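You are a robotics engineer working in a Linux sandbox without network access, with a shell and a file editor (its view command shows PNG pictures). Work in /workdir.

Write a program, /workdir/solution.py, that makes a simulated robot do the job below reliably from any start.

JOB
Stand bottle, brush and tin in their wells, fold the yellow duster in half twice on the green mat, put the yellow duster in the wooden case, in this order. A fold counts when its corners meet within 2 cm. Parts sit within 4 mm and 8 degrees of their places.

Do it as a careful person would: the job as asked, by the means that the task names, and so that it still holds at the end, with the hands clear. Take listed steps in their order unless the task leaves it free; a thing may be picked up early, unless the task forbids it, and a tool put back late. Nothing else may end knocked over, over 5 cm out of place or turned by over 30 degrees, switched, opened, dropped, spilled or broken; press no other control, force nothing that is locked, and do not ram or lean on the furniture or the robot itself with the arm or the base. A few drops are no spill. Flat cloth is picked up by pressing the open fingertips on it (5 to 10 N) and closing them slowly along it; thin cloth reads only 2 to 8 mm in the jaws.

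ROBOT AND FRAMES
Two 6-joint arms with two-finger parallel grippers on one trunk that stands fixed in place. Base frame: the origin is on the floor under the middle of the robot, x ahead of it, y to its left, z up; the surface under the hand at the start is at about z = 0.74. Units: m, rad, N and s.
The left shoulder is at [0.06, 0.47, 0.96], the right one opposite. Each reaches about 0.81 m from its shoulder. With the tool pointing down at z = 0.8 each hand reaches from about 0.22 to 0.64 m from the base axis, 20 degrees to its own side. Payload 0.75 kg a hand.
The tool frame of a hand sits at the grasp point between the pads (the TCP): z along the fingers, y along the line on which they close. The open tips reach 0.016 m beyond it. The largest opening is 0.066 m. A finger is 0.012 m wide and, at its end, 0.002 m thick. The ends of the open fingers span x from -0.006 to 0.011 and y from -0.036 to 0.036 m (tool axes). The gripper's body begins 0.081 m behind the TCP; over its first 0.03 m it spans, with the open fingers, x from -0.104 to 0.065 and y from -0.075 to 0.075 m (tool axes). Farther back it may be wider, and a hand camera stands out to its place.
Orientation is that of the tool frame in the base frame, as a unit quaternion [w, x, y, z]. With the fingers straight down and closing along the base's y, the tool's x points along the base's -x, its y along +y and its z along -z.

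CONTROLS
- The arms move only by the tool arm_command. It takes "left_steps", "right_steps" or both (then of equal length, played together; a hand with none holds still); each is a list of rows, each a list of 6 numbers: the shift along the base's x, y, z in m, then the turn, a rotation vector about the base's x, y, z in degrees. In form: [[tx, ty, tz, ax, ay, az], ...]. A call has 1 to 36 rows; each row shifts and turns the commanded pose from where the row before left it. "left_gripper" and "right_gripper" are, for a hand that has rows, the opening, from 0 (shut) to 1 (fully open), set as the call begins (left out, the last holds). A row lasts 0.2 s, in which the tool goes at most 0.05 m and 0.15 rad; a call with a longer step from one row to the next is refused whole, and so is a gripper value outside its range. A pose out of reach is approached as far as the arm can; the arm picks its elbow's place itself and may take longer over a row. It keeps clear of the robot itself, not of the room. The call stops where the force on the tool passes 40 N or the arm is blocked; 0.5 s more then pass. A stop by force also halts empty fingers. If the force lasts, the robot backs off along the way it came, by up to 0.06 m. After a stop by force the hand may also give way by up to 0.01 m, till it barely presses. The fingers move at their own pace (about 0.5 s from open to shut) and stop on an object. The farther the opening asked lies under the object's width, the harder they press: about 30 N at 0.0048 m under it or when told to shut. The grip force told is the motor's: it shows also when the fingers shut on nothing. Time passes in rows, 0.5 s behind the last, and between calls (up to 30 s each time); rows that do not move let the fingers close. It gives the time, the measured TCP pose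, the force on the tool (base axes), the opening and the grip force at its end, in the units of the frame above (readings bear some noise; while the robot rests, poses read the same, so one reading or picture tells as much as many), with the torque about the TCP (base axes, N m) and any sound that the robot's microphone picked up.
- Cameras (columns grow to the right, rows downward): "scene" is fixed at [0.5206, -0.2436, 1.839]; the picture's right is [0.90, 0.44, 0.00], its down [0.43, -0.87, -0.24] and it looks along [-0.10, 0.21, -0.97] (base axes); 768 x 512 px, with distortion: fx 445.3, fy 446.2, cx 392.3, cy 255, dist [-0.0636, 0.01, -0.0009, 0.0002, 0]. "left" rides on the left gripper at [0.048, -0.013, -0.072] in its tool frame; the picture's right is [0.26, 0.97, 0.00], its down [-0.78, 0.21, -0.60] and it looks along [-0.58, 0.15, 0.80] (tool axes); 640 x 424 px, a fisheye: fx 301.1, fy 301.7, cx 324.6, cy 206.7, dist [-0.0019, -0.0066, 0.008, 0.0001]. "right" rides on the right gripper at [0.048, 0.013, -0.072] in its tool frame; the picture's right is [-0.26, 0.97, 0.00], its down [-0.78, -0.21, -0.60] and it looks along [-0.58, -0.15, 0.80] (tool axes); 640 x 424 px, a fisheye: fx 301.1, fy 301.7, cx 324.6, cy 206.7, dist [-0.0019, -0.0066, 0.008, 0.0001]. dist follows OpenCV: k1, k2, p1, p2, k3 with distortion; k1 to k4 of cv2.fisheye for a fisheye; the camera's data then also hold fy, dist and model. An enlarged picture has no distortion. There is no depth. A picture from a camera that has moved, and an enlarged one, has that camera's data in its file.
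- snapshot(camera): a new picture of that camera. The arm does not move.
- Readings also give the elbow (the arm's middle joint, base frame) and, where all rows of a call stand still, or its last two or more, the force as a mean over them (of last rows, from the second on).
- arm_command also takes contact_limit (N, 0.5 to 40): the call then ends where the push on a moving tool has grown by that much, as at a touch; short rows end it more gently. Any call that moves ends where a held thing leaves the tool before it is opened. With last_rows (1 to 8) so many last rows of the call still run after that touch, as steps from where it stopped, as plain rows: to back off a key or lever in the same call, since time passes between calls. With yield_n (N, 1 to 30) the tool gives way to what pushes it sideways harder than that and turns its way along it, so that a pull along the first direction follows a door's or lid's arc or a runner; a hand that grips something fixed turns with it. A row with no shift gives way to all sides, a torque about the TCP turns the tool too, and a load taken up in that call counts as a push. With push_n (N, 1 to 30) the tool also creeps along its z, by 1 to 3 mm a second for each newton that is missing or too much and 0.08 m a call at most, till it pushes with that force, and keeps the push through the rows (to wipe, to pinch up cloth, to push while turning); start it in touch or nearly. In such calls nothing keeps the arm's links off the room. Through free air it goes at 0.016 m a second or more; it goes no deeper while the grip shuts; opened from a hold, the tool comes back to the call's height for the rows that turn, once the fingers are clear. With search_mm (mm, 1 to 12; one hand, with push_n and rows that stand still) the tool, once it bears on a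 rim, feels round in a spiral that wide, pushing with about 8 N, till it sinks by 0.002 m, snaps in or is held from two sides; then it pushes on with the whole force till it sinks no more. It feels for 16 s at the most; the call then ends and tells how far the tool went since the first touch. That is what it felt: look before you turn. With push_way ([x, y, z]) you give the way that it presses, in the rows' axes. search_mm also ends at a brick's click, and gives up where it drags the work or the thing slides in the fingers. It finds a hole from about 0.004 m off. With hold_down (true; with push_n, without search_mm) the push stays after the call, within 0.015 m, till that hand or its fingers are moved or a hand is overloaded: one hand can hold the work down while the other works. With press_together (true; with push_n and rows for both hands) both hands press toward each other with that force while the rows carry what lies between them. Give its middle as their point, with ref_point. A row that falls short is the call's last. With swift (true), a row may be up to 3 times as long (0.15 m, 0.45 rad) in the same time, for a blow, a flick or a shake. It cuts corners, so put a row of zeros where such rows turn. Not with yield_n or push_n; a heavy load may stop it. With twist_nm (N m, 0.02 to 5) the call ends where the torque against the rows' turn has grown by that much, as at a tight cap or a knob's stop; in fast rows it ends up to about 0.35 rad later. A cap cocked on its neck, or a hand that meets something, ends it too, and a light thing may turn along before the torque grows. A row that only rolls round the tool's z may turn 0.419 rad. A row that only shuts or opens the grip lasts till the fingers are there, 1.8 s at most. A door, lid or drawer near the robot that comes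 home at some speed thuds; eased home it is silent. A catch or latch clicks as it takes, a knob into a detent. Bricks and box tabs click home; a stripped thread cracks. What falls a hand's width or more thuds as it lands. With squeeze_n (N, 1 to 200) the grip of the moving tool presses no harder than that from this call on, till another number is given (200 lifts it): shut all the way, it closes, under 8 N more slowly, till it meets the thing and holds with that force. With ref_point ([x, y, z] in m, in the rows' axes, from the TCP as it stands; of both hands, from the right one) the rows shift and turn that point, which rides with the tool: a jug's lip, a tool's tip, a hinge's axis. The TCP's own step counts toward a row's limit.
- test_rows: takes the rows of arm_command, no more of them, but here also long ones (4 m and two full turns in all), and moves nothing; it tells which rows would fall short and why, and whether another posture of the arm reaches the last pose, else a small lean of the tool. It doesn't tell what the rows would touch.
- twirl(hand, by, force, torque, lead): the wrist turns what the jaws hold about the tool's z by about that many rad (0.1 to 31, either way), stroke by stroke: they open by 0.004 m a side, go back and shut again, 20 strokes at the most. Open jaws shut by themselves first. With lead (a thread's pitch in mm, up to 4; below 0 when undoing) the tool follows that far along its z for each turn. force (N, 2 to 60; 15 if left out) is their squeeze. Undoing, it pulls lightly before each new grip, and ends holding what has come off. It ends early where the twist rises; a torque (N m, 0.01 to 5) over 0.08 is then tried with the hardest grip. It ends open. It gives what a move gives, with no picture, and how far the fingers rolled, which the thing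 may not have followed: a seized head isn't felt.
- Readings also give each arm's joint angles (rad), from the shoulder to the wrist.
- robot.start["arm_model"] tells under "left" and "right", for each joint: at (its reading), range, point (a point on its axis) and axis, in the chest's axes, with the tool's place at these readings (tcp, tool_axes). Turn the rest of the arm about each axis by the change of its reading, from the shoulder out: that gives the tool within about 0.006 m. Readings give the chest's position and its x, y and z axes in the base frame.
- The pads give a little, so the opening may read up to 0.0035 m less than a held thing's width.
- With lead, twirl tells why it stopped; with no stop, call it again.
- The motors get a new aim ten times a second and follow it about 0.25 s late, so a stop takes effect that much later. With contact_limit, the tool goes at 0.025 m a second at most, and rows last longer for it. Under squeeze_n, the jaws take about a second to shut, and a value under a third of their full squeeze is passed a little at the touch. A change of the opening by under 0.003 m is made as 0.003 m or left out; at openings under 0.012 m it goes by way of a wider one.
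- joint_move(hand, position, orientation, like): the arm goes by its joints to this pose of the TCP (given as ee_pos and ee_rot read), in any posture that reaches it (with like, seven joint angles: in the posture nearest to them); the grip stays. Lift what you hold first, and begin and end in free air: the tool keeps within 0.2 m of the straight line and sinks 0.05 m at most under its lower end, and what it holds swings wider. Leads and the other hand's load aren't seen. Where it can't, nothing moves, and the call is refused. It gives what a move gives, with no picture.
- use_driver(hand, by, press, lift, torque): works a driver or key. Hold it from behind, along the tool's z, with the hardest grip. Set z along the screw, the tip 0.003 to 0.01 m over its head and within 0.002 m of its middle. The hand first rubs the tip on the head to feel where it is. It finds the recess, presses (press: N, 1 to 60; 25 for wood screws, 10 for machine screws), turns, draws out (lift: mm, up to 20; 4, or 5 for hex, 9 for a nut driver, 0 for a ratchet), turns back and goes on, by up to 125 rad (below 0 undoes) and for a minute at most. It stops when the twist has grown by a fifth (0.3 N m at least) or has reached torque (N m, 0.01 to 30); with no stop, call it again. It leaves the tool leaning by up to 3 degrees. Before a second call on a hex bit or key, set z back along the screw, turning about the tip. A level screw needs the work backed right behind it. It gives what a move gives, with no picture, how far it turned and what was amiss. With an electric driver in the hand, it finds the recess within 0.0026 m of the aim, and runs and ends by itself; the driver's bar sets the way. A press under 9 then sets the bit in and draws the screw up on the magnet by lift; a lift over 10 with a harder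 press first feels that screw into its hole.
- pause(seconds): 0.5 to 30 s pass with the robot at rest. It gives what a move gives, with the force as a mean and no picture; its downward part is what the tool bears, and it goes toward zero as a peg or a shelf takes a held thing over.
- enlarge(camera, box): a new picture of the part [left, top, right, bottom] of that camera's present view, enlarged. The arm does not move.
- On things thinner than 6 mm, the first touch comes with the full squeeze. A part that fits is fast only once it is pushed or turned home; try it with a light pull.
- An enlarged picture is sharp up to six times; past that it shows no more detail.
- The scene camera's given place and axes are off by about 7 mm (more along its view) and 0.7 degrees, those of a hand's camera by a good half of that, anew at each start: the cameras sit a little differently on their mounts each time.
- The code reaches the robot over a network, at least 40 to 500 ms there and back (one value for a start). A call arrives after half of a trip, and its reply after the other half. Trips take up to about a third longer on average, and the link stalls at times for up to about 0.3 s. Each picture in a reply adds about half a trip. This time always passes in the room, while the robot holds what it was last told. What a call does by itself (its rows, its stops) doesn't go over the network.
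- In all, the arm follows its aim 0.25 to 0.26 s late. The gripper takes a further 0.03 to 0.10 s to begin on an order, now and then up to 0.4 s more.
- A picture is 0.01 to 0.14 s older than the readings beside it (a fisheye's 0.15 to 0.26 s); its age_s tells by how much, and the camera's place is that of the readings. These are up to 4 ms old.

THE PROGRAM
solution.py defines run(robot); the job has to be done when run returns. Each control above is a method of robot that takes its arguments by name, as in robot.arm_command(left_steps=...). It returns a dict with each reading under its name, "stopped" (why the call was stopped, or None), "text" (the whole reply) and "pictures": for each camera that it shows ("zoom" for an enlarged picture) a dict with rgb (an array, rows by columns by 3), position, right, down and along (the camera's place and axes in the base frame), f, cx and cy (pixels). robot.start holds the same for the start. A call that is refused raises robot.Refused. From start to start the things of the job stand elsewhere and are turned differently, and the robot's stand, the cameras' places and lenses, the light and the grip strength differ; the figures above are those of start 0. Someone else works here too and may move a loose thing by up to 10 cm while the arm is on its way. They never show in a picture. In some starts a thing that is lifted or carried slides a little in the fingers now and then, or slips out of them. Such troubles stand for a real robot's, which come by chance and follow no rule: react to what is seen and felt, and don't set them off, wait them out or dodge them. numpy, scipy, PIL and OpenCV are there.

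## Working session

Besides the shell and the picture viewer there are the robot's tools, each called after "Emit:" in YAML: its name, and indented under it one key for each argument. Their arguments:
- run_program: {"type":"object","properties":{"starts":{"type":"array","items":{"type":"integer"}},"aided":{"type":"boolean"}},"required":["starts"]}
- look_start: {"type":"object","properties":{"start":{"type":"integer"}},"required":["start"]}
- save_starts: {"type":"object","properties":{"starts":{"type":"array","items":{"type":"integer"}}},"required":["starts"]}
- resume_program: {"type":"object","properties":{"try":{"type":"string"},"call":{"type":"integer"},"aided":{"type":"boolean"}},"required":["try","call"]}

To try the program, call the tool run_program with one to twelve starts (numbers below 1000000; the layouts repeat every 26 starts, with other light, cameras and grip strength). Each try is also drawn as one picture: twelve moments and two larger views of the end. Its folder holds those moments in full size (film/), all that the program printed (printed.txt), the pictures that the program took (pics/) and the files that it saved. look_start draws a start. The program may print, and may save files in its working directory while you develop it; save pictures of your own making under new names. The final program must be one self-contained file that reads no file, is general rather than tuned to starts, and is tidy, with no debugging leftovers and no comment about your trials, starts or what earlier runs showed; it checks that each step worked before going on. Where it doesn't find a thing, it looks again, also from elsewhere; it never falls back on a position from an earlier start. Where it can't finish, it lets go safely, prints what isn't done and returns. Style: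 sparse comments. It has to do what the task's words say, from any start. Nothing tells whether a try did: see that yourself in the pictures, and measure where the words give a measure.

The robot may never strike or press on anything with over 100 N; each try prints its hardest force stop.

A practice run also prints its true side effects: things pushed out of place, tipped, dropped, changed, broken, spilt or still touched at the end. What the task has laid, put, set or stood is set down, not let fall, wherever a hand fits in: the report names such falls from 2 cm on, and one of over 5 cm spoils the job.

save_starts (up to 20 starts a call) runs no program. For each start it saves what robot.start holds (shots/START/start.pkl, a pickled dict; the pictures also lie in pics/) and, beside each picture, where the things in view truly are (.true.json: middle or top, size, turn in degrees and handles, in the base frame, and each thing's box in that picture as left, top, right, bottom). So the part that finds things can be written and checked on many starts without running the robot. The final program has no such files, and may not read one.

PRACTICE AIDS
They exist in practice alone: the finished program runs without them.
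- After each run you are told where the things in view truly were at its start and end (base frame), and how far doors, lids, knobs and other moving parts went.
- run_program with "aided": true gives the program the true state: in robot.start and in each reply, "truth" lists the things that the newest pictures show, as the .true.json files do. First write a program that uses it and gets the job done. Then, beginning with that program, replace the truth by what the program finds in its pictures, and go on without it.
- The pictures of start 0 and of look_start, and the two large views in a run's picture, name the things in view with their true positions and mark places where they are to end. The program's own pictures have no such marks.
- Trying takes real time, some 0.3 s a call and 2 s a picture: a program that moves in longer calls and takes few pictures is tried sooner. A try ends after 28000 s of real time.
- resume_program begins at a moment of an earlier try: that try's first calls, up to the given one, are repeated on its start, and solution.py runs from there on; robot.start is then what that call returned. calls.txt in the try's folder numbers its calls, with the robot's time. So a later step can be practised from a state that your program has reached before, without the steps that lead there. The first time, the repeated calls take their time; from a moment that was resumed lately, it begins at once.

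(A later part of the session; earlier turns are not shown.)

```bash
cd /workdir; for f in cl2.py cl3.py cl4.py cl5.py; do echo "#### $f"; cat $f; done
```

```text
#### cl2.py
TIP=np.array([0.005,0,0.016])
X,Y=np.eye(3)[:2]
class Sight:
    def __init__(self,pic,hidden=None,z=TABLE+.002,low=(.17,-.6),high=(.8,.4)):
        v=self.view=TopView(pic,low,high,z,.001)
        red,warm,light=sample(tones(cv2.GaussianBlur(pic.rgb,(0,0),1)),v.pixels).transpose(2,0,1)
        known=v.seen if hidden is None else v.seen&(sample(hidden,v.pixels)==0)
        mat=known&(red<-.08)&(warm>-0.05)
        red,warm,light=(t-np.median(t[mat]) for t in (red,warm,light))
        m=(known&(red>.06)&(red+warm+.6*light.clip(0)>.3)&(warm>1.2*red-.2)).astype(np.uint8)
        m=cv2.morphologyEx(m,cv2.MORPH_OPEN,np.ones((3,3)))
        n,lab,st,_=cv2.connectedComponentsWithStats(m)
        score=np.bincount(lab.ravel(),warm.clip(.05,.5).ravel()); score[0]=0
        self.mask=(lab==score.argmax()).astype(np.uint8); self.known=known
        c=max(cv2.findContours(self.mask,cv2.RETR_EXTERNAL,cv2.CHAIN_APPROX_NONE)[0],key=len)[:,0]
        self.sure=cv2.erode(known.astype(np.uint8),np.ones((7,7)))[c[:,1],c[:,0]]>0
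        self.outline=np.c_[v.low+c[:,::-1]*v.cell,np.full(len(c),TABLE)]
    def quad(self):
        c=self.outline; yaw=wrap(np.radians(cv2.minAreaRect(c[:,:2].astype(np.float32))[2]),np.pi/2)
        return np.array([c[(c@flat(yaw+np.radians(a))).argmax()] for a in (135,-135,-45,45)])
    def corner(self,p,out,reach=.035):
        d=self.outline-p; k=norm(d)<reach
        if k.sum()<10: return None
        i=np.where(k,d@out,-1).argmax()
        return self.outline[i]+out*.001 if self.sure[i] and norm(d[i])<reach-.003 else None
    def edge(self,p,out,reach=.04):
        d=self.outline-p; s=d@out; t=d@np.cross(UP,out); k=self.sure&(np.abs(t)<.008)&(np.abs(s)<reach)
        if k.sum()<5: print('edge unseen'); return p
        return p+out*np.median(s[k])
def hand_sight(arm):
    pic=arm.look(); return Sight(pic,finger_mask(pic,arm.width))
def tip_pose(p,yaw,tilt,roll=0):
    R=rot(flat(yaw)*roll)@tool_axes(yaw,tilt); return Pose(p-R@TIP,R)
def reach_pose(arm,p,yaw=None,least=0.0,roll=0):
    if yaw is None: yaw=heading(p-SHOULDER[arm.side])
    ts=np.arange(-.3,0.8,0.03); P=[tip_pose(p,yaw,t,roll) for t in ts]; s=np.array([slack(inverse(arm.side,q)) for q in P])
    i=(np.abs(ts-least)+20*np.maximum(.12-s,0)).argmin()
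    if s[i]<.05: print('out of reach',arm.side,p)
    return P[i]
def roll_for(yaw,out,deg): return -np.sign(np.cross(UP,flat(yaw))@out)*np.radians(deg)
def both(rig,paths,step=.03,**kw):
    n=len(next(iter(paths.values()))); out={a:[] for a in paths}; last={a:a.aim for a in paths}
    for i in range(n):
        gaps={a:last[a].gap(paths[a][i]) for a in paths}
        k=int(max(max(norm(g[:3])/step,norm(g[3:])/.1) for g in gaps.values()))+1
        for a in paths:
            out[a]+=[inverse(a.side,last[a].nudged(gaps[a]*(j+1)/k)) for j in range(k)]; last[a]=paths[a][i]
    s=rig.play(out,**kw)
    if s: print('STOP',s)
    return s
def near(rig,goals,ops):
    for a in goals: a.rebase()
    both(rig,{a:[P+UP*.035,P+UP*.014] for a,P in goals.items()},grips=ops)
    for a in goals: a.rebase()
    both(rig,{a:[P+UP*.012,P+UP*.005] for a,P in goals.items()},.004)
def press(rig,arms,f=6,**kw): rig.play({a:[a.q]*6 for a in arms},push_n=f,push_way=[0,0,-1],**kw)
def shut(rig,arms,f=6):
    rig.play({a:[a.q]*8 for a in arms},grips={a:0 for a in arms},push_n=f,push_way=[0,0,-1],squeeze_n=30)
    if max(a.width for a in arms)>.008: print('stall',[a.width for a in arms]); rig.play({a:[a.q]*4 for a in arms},grips={a:0 for a in arms},push_n=f,push_way=[0,0,-1],squeeze_n=200)
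def pinch(rig,goals,ops,f=6):
    near(rig,goals,ops); press(rig,goals,f)
    for a,P in goals.items(): dump('push',a,P)
    shut(rig,goals,f)
    for a,P in goals.items(): dump('shut',a,P)
def report(rig,x,tag):
    t=thing(x,'yellow duster')
    if t:
        k=rig.true=np.array(t['own_corners']); d=norm(k[:,None]-k)*1e3
        if tag: print(tag,'w',[a.width for a in rig.arms],(k*1e3).round().astype(int).tolist(),'top',t['top_z'],'open',t.get('lies_open'),'AD %.0f BC %.0f max %.0f'%(d[0,3],d[1,2],d.max()))
def zs(rig,c,r,tag=''):
    x=rig.robot.enlarge(camera='scene',box=rig.overview.box(cube(c,r))); report(rig,x,tag)
    pic=Picture(x['pictures']['zoom']); pic.pose=rig.overview.pose; return pic
def truth(rig,arm,tag): report(rig,rig.robot.snapshot(camera=arm.side),tag if tag!='hang' else '')
def aside(rig,*arms):
    rig.travel({a:Pose([.3,a.sign*.5,.98],tool_axes(-a.sign*.3)) for a in arms or rig.arms})
def drag(rig,arm,k,goal_c,goal_yaw,f):
    A,B,C,D=k; c=k.mean(0); yaw=heading(unit(D-A+C-B)); way=unit(goal_c-c)
    now=Pose(c,rot_z(yaw)); end=Pose(goal_c,rot_z(goal_yaw))
    d=now.inv().R@way; s=1/max(abs(d[0])/.095,abs(d[1])/.105); p=d*s
    h=yaw+wrap(heading(d),np.pi); h=h if abs(h)<np.pi/2 else h-np.pi*np.sign(h)
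    h=np.clip(h,-.9,1.2)
    P=reach_pose(arm,now@p,h); Q=reach_pose(arm,end@p,h+goal_yaw-yaw)
    rig.travel({arm:P+UP*.05},grips={arm:.066}); near(rig,{arm:P},{arm:.066}); press(rig,[arm],f); dump('pushd',arm,P)
    lead=unit(Q.p-P.p)*.002*f
    arm.follow([Q+lead],.012,free=False,push_n=f,push_way=[0,0,-1]); dump('dragged',arm,Q)
    arm.follow([arm.pose+UP*.01,arm.pose+UP*.08],.02,free=False); aside(rig,arm)

class Hem:
    def __init__(self,rig,tilts):
        self.rig,self.tilts=rig,dict(zip(rig.arms,tilts))
    def pose(self,a,p,yaw):
        return reach_pose(a,p,yaw-a.sign*np.pi/4,self.tilts[a])
    def take(self,corners,yaw,depth,f=4,gauge=None):
        rig=self.rig; arms=rig.arms; op=2*depth+.02; self.depth=depth
        K=dict(zip(arms,corners)); dg={a:flat(yaw-a.sign*np.pi/4) for a in arms}
        rig.travel({a:self.pose(a,K[a]+dg[a]*depth,yaw)+UP*.045 for a in arms},grips={a:op for a in arms},rest=1)
        for a in arms:
            k=hand_sight(a).corner(K[a],-dg[a])
            if k is not None: K[a]=k
        G={a:self.pose(a,K[a]+dg[a]*depth,yaw) for a in arms}
        near(rig,G,{}); press(rig,G,f)
        shut(rig,G,f)
        for a in arms:
            for n in range(2):
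                if a.width<.001:
                    print('retry',a.side); a.follow([G[a]+UP*.03],.01,free=False,grips={a:op+.005}); k=hand_sight(a).corner(K[a],-dg[a])
                    if k is not None: K[a]=k
                    G[a]=self.pose(a,K[a]+dg[a]*(depth+.003),yaw); near(rig,{a:G[a]},{}); press(rig,[a],f+2); shut(rig,[a],f+2)
        L,R=arms; self.half=norm((G[L]@TIP-G[R]@TIP)[:2])/2-.001; mid=(G[L]@TIP+G[R]@TIP)/2
        self.go([(mid+UP*.025,yaw)],.008,False); return mid
    def at(self,m,yaw): return {a:self.pose(a,m+a.sign*self.half*flat(yaw+np.pi/2),yaw) for a in self.rig.arms}
    def go(self,pts,step=.03,free=True,**kw):
        P=[self.at(*p) for p in pts]
        if free: [a.rebase() for a in self.rig.arms]
        both(self.rig,{a:[p[a] for p in P] for a in self.rig.arms},step,**kw)
    def fold(self,mid,yaw0,o,yaw,length,pairs,gauge,V):
        rig=self.rig; L,R=rig.arms; u=flat(yaw); i=self.depth*.707; n=length-i
        self.go([(mid+flat(yaw0)*n*.3+UP*n*.6,yaw0),((mid+o)/2+flat(yaw0)*n*.25+UP*(n+.02),(yaw0+yaw)/2),(o-u*.03+UP*(n+.02),yaw)]); rig.robot.pause(seconds=1); 
        self.go([(o-u*.015+UP*n,yaw),(o+u*n*.6+UP*n*.42,yaw)],.02); zs(rig,o+u*.06,[.2,.2,.05],'')
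        def goal():
            a,b=pairs(rig.true+gauge); a,b=at_height(a,TABLE),at_height(b,TABLE); y=heading(np.cross(a-b,UP)); return (a+b)/2+flat(y)*i,y
        m,y=goal(); u=flat(y)
        self.go([(m+u*length*.4+UP*n*.42,y),(m+u*.035+UP*.045,y)],.015); truth(rig,L,''); R.look(); m,y=goal()
        self.go([(m+UP*.02,y),(m+UP*.007,y)],.008); truth(rig,L,'down'); R.look()
        self.release(m,y,V)
    def release(self,m,y,V):
        rig=self.rig; op=2*self.depth+.008
        rig.play({a:[a.q]*4 for a in rig.arms},grips={a:op for a in rig.arms})
        self.go([(m-flat(y)*.01+UP*.06,y)],.012); aside(rig)

def scoop(rig,a,p,h,op,f=4,roll=0,tilt=0.1):
    P=reach_pose(a,p,h,tilt,roll); near(rig,{a:P},{a:op}); press(rig,[a],f); shut(rig,[a],f); return P
def corner_scoop(rig,a,K,h,depth,f=4):
    op=min(2*depth+.022,.066); dg=flat(h)
    rig.travel({a:reach_pose(a,K+dg*depth,h,.1)+UP*.05},grips={a:op},rest=1)
    k=hand_sight(a).corner(K,-dg); K=K if k is None else k
    scoop(rig,a,K+dg*depth,h,op,f); return K+dg*depth
def edge_scoop(rig,a,E,inward,f=4,inset=.012):
    h=wrap(heading(inward)+np.pi/2,np.pi); op=.044
    rig.travel({a:reach_pose(a,E+inward*inset,h,0)+UP*.05},grips={a:op},rest=1)
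    E=hand_sight(a).edge(E,-inward); scoop(rig,a,E+inward*inset,h,op,f,roll_for(h,-inward,2),0); return E+inward*inset
def carry(rig,a,pts,step=.025,free=True,tilt=.1):
    if free: a.rebase()
    return both(rig,{a:[reach_pose(a,p[0],p[1],tilt,p[2] if len(p)>2 else 0) for p in pts]},step)
def slack(q): return min(q[2]-.45,2.95-q[2],q[4]-.28,2.15-q[4],2.9-abs(q[3]),2.9-abs(q[5]),1.25-q[1])
#### cl3.py
def leaning(arm,p,h,lean=(0,0,0)):
    out=flat(heading(SHOULDER[arm.side]-p)); best=None
    for t in sorted(np.arange(-.4,.85,.025),key=abs):
        R=rot(np.cross(UP,lean+out*t))@tool_axes(h); P=Pose(p-R@TIP,R); s=slack(inverse(arm.side,P))
        if s>.12: return P
        if best is None or s>best[0]: best=s,P
    print('out of reach',arm.side,p,round(best[0],2)); return best[1]
class Hold:
    def __init__(self,arm,corner,inward,turn,lean,depth):
        self.arm,self.corner,self.inward,self.turn,self.lean,self.depth=arm,corner,inward,turn,np.r_[lean,0],depth
    def pose(self,corner,yaw): return leaning(self.arm,corner+flat(yaw+self.inward)*self.depth,yaw+self.turn,rot_z(yaw)@self.lean)
    def scoop_pose(self,yaw,tilt):
        if tilt>.3: return reach_pose(self.arm,self.corner+flat(yaw+self.inward)*self.depth,yaw+self.turn,tilt)
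        return reach_pose(self.arm,self.corner+flat(yaw+self.inward)*self.depth,yaw+self.inward+np.pi*round((self.turn-self.inward)/np.pi),tilt)
def take(rig,holds,yaw,tilt,f=4):
    op={h.arm:min(2*h.depth+.022,.066) for h in holds}
    rig.travel({h.arm:h.scoop_pose(yaw,tilt)+UP*.045 for h in holds},grips=op,rest=1)
    for h in holds:
        k=hand_sight(h.arm).corner(h.corner,-flat(yaw+h.inward))
        if k is not None: h.corner=k
        else: print('unseen',h.arm.side)
    G={h.arm:h.scoop_pose(yaw,tilt) for h in holds}
    near(rig,G,{}); press(rig,G,f); shut(rig,G,f)
    for h in holds:
        a=h.arm
        if not .0008<a.width<.008:
            print('retry',a.side,a.width,a.reading('force')); a.follow([G[a]+UP*.045],.015,free=False,grips={a:op[a]},rest=2)
            k=hand_sight(a).corner(h.corner,-flat(yaw+h.inward),.05)
            if k is not None: h.corner=k
            near(rig,{a:h.scoop_pose(yaw,tilt)},{}); press(rig,[a],f); shut(rig,[a],f)
class Pair:
    def __init__(self,rig,holds,yaw,slackness=.004):
        self.rig,self.holds=rig,holds; self.mid=np.mean([h.corner for h in holds],0)
        self.off=[(h.corner-self.mid)@rot_z(yaw) for h in holds]; self.off=[o-unit(o)*slackness for o in self.off]
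    def go(self,pts,step=.03,free=True,**kw):
        if free: [h.arm.rebase() for h in self.holds]
        return both(self.rig,{h.arm:[h.pose(p+rot_z(y)@o,y) for p,y in pts] for h,o in zip(self.holds,self.off)},step,**kw)
    def drape(self,yaw0,o,yaw,n):
        m=self.mid; u=flat(yaw); u0=flat(yaw0)
        self.go([(m+UP*.025,yaw0)],.008,False); print('w',[h.arm.width for h in self.holds])
        self.go([(m+u0*n*.25+UP*n*.6,yaw0),((m+o)/2+u0*n*.15+UP*(n+.025),(yaw0+yaw)/2),(o-u*.04+UP*(n+.025),yaw)]); self.rig.robot.pause(seconds=1); truth(self.rig,self.rig.left,'hang')
        self.go([(o-u*.015+UP*(n-.005),yaw),(o+u*.05+UP*(n-.04),yaw),(o+u*.09+UP*(n-.05),yaw),(o+u*(n*.55)+UP*n*.46,yaw)],.02); print('w',[h.arm.width for h in self.holds])
def let_go(rig,h,k,yaw,V,low=.004):
    a=h.arm; a.rebase(); both(rig,{a:[h.pose(k+UP*.018,yaw),h.pose(k+UP*low,yaw)]},.006); op=2*h.depth+.006
    if V: press(rig,[a],2); rig.play({a:[a.q]*4},grips={a:op},push_n=2,push_way=[0,0,-1])
    else: a.grip(op,4)
    P=a.aim; both(rig,{a:[P-P.R[:,2]*.015+UP*.01,P-P.R[:,2]*.05+UP*.03]},.01)
def errs(rig,tag,yaw,pairs):
    k=rig.true; print(tag,[((k[i]-k[j])@rot_z(yaw)*1e3).round().astype(int).tolist() for i,j in pairs])
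#### cl4.py
def slide(rig,case,goal):
    L=rig.left; way=case.R.T@unit(goal-case.p); best=None
    for w in (way,-way):
        p=w/np.abs(w[:2]/(CASE_HALF-WALL/2)).max()
        side=0 if abs(p[0])>CASE_HALF[0]-WALL else 1
        p[1-side]=np.clip(p[1-side],*[(-.105,.045),(-.08,.08)][1-side])
        d=norm(case@p-SHOULDER['left'])
        if best is None or d<best[0]: best=d,p,side
    _,p,side=best; h=case.yaw+[-np.pi/2,0][side]; p=case@p+UP*.013
    P=reach_pose(L,p,h); rig.travel({L:P+UP*.1},grips={L:.035}); L.follow([P+UP*.03,P],.02); L.grip(0,4)
    L.follow([reach_pose(L,p+(goal-case.p)*t,h) for t in np.linspace(0,1,5)[1:]],.015,free=False); L.grip(.03,3); L.follow([L.aim+UP*.1],free=False)
def keyed(keys,t):
    k=np.array(keys,float); return np.array([np.interp(t,np.linspace(0,1,len(k)),c) for c in k.T])
def lean_pose(arm,p,key,dy=0): return leaning(arm,p,key[0]+dy,rot_z(dy)@np.r_[key[1:],0])
def open_up(rig,a,op):
    a.grip(op,4); P=a.aim; both(rig,{a:[P-P.R[:,2]*.015+UP*.01,P-P.R[:,2]*.05+UP*.03]},.01)
def fold1(rig,d=.022):
    L,R=rig.arms; q=np.pi/4
    A,B,C,D=k=Sight(zs(rig,[.5,-.15,TABLE],[.3,.35,0],'')).quad(); gauge=(k-rig.true).mean(0)*[1,1,0]
    T=lambda i: at_height(rig.true[i].reshape(-1,3).mean(0)+gauge,TABLE)
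    yaw=heading(D-A+C-B); H=[Hold(L,A,-q,-q,[-.1,.1],d),Hold(R,B,q,q,[-.1,-.1],d)]; take(rig,H,yaw,.15)
    P=Pair(rig,H,yaw); y=-q; o=np.array([.355,.063,TABLE]); P.drape(yaw,o,y,.253-d*.7); zs(rig,o+flat(y)*.06,[.2,.2,.05],'')
    m=T([2,3]); y=heading(np.cross(T(3)-T(2),UP)); u=flat(y)
    P.go([(m+u*.09+UP*.09,y),(m+u*.025+UP*.04,y)],.015); truth(rig,L,''); R.look()
    P.go([(T([2,3])+UP*.02,y)],.01)
    for h,i in zip(H,(3,2)): let_go(rig,h,T(i),y,0)
    aside(rig); s=Sight(zs(rig,o+flat(y)*.06,[.18,.18,0],'FOLD1'),low=(.17,-.6),high=(.8,.19)); errs(rig,'e1',y,[(0,3),(1,2)])
    c=s.outline; k=np.array([c[(c@flat(y+np.radians(a))).argmax()] for a in (135,-135,-45,45)])
    return k,T
def flip(rig,k,anti,d,zl,zr,sl,sr,side=-.025):
    L,R=rig.arms; q=np.pi/4; S1,S0,F0,F1=k; s=unit(S1-S0+F1-F0); v=np.cross(s,UP); dy=heading(v)+q
    KL=[(0,-.1,.47),(.7,-.05,.4),(1.4,0,.7)] if anti else [(0,-.25,.42),(0,-.05,.6),(.2,.1,.75)]
    KR=[(-1.57,0,-.47),(-1.57,.2,-.6),(-1.57,0,-.5)]
    h=Hold(L,S0,q,q,[0,0],d); take(rig,[h],heading(v),.25,6); pl=h.corner+unit(s+v)*h.depth
    both(rig,{L:[lean_pose(L,pl+UP*.008,KL[0],dy)]},.008)
    g=unit(s-v); pr=F0+g*.017; P=tip_pose(pr,dy-2*q,-.42); rig.travel({R:P+UP*.05-g*.04},grips={R:.058}); R.follow([P+UP*.04],rest=1)
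    k=hand_sight(R).corner(F0,-g,.045); pr=(F0 if k is None else k)+g*.016
    P=tip_pose(pr,dy-2*q,-.42); near(rig,{R:P},{}); press(rig,[R],5); shut(rig,[R],5)
    both(rig,{R:[lean_pose(R,pr+UP*.012,KR[0],dy)]},.008); print('w',L.width,R.width)
    el=S0+s*sl+v*side; er=S0+s*sr+v*(side+.1)
    def at(t,a,b,z):
        e=np.pi-np.arcsin(z/.115); return a+(b-a)*(1-np.cos(t*e))/(1-np.cos(e))+UP*max(.115*np.sin(t*e),.01)
    ts=np.linspace(0,1,9)[1:]; [a.rebase() for a in rig.arms]
    both(rig,{L:[lean_pose(L,at(t,pl,el,zl),keyed(KL,t),dy) for t in ts],R:[lean_pose(R,at(t,pr,er,zr),keyed(KR,t),dy) for t in ts]},.015)
    rig.play({a:[a.q]*4 for a in rig.arms},grips={L:.06,R:.05},squeeze_n=200)
    both(rig,{L:[L.aim+UP*.06],R:[R.aim+UP*.06-Y*.02]},.02); aside(rig); return s,v
def carry_in(rig,T,v,home,d,f):
    L=rig.left; q=np.pi/4; y0=heading(v); dg=flat(y0-q); K=max((T(i) for i in range(4)),key=lambda p:-p@dg); m=T([0,1,2,3]); K=m+dg*((K-m)@dg)
    P=reach_pose(L,K+dg*d,y0-q,.1); rig.travel({L:P+UP*.05},grips={L:.066},rest=1); L.look(); near(rig,{L:P},{}); press(rig,[L],f); shut(rig,[L],f)
    h=Hold(L,K,-q,-q,[0,0],d); P=Pair(rig,[h],y0,0); g=flat(-q); o=home+[-.092,.06,.005]; n=.17
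    P.go([(P.mid+UP*.03,y0)],.008,False); print('w',L.width); truth(rig,L,''); print('z',((rig.true[:,2]-TABLE)*1e3).round())
    P.go([(P.mid+dg*.04+UP*.12,y0),(P.mid+UP*(n+.05),y0),(o+g*(n+.02)+UP*(n+.05),0),(o+g*n+UP*n,0),(o+g*(n-.07)+UP*(n-.04),0),(o+g*.02+UP*.04,0)],.02)
    let_go(rig,h,o,0,0,.006); aside(rig,L); zs(rig,o+g*.08,[.13,.13,0],'CASE')
#### cl5.py
BOX=np.array([([-.04,-.075,-.15],[.04,.075,-.081]),([-.104,-.028,-.16],[0,.028,-.081]),([0,-.015,-.11],[.065,.025,-.065]),([-.017,-.05,-.081],[.035,.05,-.03]),([-.006,-.02,-.03],[.012,.02,.016]),([-.04,-.04,-.24],[.04,.04,-.15])])
SKIN=np.vstack([np.stack(np.meshgrid(*[np.linspace(a,b,3) for a,b in zip(*bx)]),-1).reshape(-1,3) for bx in BOX])
def clearances(P,Q):
    out=[]
    for a,b in((P,Q),(Q,P)):
        p=((b.inv()@a)@SKIN)[:,None]; g=np.maximum(BOX[:,0]-p,p-BOX[:,1])
        out.append((norm(np.maximum(g,0))+np.minimum(g.max(-1),0)).reshape(6,-1).min(1))
    return np.concatenate(out)
def margins(side,P):
    q=inverse(side,P); return np.array([20*(.6011-norm(P@[0,0,-HAND]-SHOULDER[side])),2.95-q[2],q[4]-.28,2.15-q[4],2.9-abs(q[3]),2.9-abs(q[5]),1.25-q[1]])
def leant(p,h,x):
    R=rot([-x[2],x[1],0])@tool_axes(h+x[0]); return Pose(p-R@TIP,R)
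def plan(points,heads,first,verbose=False):
    """points: n x 2 x 3, heads: n x 2, first: 2 x 3"""
    n=len(points); points=np.array(points); heads=np.broadcast_to(heads,(n,2))
    def local(i,x):
        P=[leant(points[i,j],heads[i,j],x[3*j:3*j+3]) for j in (0,1)]; w=np.vstack([p@SKIN[:81] for p in P])
        m=np.concatenate([margins(s,p) for s,p in zip(SHOULDER,P)])
        return np.r_[25*np.maximum(.04-clearances(*P),0),5*np.maximum(.14-m,0),40*max(0,TABLE+.03-w[:,2].min()),40*max(0,.02-np.maximum(w[:,0]-.18,w[:,2]-.83).min()),x*[.25,.08,.08,.25,.08,.08]]
    D=np.kron(np.eye(n)-np.eye(n,k=-1),np.eye(6))*.25; b=np.r_[np.ravel(first),np.zeros(6*n-6)]*.25
    def f(x): return np.r_[np.concatenate([local(i,y) for i,y in enumerate(x.reshape(n,6))]),D@x-b]
    def jac(x):
        from scipy.linalg import block_diag
        out=[]
        for i,y in enumerate(x.reshape(n,6)):
            r=local(i,y); out.append(np.array([(local(i,y+e*1e-3)-r)*1e3 for e in np.eye(6)]).T)
        return np.vstack([block_diag(*out),D])
    x=least_squares(f,np.tile(np.ravel(first),n),jac,max_nfev=30).x.reshape(n,2,3)
    P=[[leant(points[i,j],heads[i,j],x[i,j]) for j in (0,1)] for i in range(n)]
    if verbose:
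        for i in range(n): print(points[i,0].round(2),x[i].ravel().round(2),round(clearances(*P[i]).min(),3),np.array([margins(s,p).min() for s,p in zip(SHOULDER,P[i])]).round(2))
    return x
class Duo:
    def __init__(self,rig,tips,heads,yaw,keys,slack=0):
        self.rig=rig; self.keys=np.array(keys,float); self.heads=np.array(heads)-yaw; d=(tips[1]-tips[0])*[1,1,0]; self.span=(d-unit(d)*slack)@rot_z(yaw)
    def go(self,pts,step=.025,free=True,verbose=False):
        rig=self.rig; P=[[p,p+rot_z(y)@self.span] for p,y in pts]; H=[self.heads+y for p,y in pts]
        x=plan(P,H,self.keys,verbose); self.keys=x[-1]
        if rig is None: return
        if free: [a.rebase() for a in rig.arms]
        return both(rig,{a:[leant(P[i][j],H[i][j],x[i,j]) for i in range(len(P))] for j,a in enumerate(rig.arms)},step)
def edge_take(rig,a,E,inward,h,outer,inner,f,roll,tilt=0,steps=5,roll_end=None):
    op=outer+inner; roll_end=roll if roll_end is None else roll_end
    at=lambda t:reach_pose(a,E+inward*(inner-op*(1-t)/2),h,tilt,roll_for(h,-inward,roll+(roll_end-roll)*t))
    near(rig,{a:at(0)},{a:op}); press(rig,[a],f); z=a.aim.p[2]-at(0).p[2]
    for t in np.linspace(0,1,steps+1)[1:]:
        rig.play({a:a.line([at(t)+UP*z],.01)*2},grips={a:op*(1-t)},push_n=f,push_way=[0,0,-1],squeeze_n=200)
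    a.grip(0,2); dump('etake',a,at(1)); return E+inward*inner
def take_head(rig,k,d=.021):
    L,R=rig.arms; q=np.pi/4; S1,S0,F0,F1=k; s=unit(S1-S0+F1-F0); v=np.cross(s,UP); dy=heading(v)+q
    h=Hold(L,S0,q,q,[0,0],d); take(rig,[h],heading(v),.25,6); pl=h.corner+unit(s+v)*h.depth
    both(rig,{L:[leant(pl+UP*.008,dy,[0,-.25,.42])]},.008)
    g=unit(s-v); pr=F0+g*.017; P=tip_pose(pr,dy-2*q,-.42); rig.travel({R:P+UP*.05-g*.04},grips={R:.058}); R.follow([P+UP*.04],rest=1)
    k=hand_sight(R).corner(F0,-g,.045); pr=(F0 if k is None else k)+g*.017
    P=tip_pose(pr,dy-2*q,-.42); near(rig,{R:P},{}); press(rig,[R],5); shut(rig,[R],5)
    both(rig,{R:[leant(pr+UP*.012,dy-2*q,[0,0,-.47])]},.008); print('w',L.width,R.width,'span',norm(pl-pr))
    return pl,pr,s,v,dy
def drape_path(S,s,y,V):
    n=.273; at=lambda a,z:(S+s*a+UP*z,y)
    up=[at(.03,.04),at(.07,.12),at(.07,.2),at(.02,n),at(-.06,n+.025)]
    mid=[[at(-.06,n),at(0,n-.025),at(.08,n-.03),at(.15,n-.035),at(.22,.18),at(.25,.125)],
         [at(-.06,n),at(0,n-.05),at(.08,n-.07),at(.16,n-.08),at(.22,.16),at(.26,.12)],
         [at(-.06,n),at(0,n-.04),at(.06,.17),at(.12,.11),at(.2,.09),at(.28,.09),at(.27,.12)]][V]
    return up,mid
def carry_edge(rig,T,e1,e2,home,lat,inner,f,roll,roll_end):
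    L=rig.left; k=np.array([T(i) for i in range(4)]); m=k.mean(0); d1,d2=(k-m)@e1,(k-m)@e2
    if np.ptp(d1)>.045 or np.ptp(d2)>.045: return
    E=m+e1*d1.min()+e2*(d2.max()+lat); h=wrap(heading(e1)+np.pi/2+.9,np.pi)-.9
    rig.travel({L:reach_pose(L,E+e1*.02,h)+UP*.05},grips={L:.06},rest=1); L.look()
    p=edge_take(rig,L,E,e1,h,.009,inner,f,roll,0,5,roll_end); L.look()
    dg=unit(e1+e2); turn=wrap(-np.pi/4-heading(dg)); n=.165; g=flat(-np.pi/4); o=home+[-.092,.065,.005]+rot_z(turn)@(p-m)
    carry(rig,L,[(p+UP*.03,h)],.008,False,0); truth(rig,L,''); print('z',((rig.true[:,2]-TABLE)*1e3).round()); L.look()
    t=h+turn; carry(rig,L,[(p+dg*.03+UP*.12,h),(p+UP*(n+.05),h),(o+g*(n-.02)+UP*(n+.05),t)],.02,True,0); truth(rig,L,'hang2')
    carry(rig,L,[(o+g*(n-.03)+UP*(n-.01),t),(o+g*(n-.09)+UP*(n-.05),t),(o+g*.02+UP*.04,t),(o+UP*.008,t)],.02,True,0); L.look()
    out=-rot_z(turn)@e1
    for w in (.012,.025,.04): L.follow([reach_pose(L,o+UP*.008+out*w/2,t)],.01,grips={L:w})
    L.look(); L.follow([L.aim+UP*.07],.015); aside(rig,L); zs(rig,home+[-.02,0,0],[.12,.12,0],'CASE')
```

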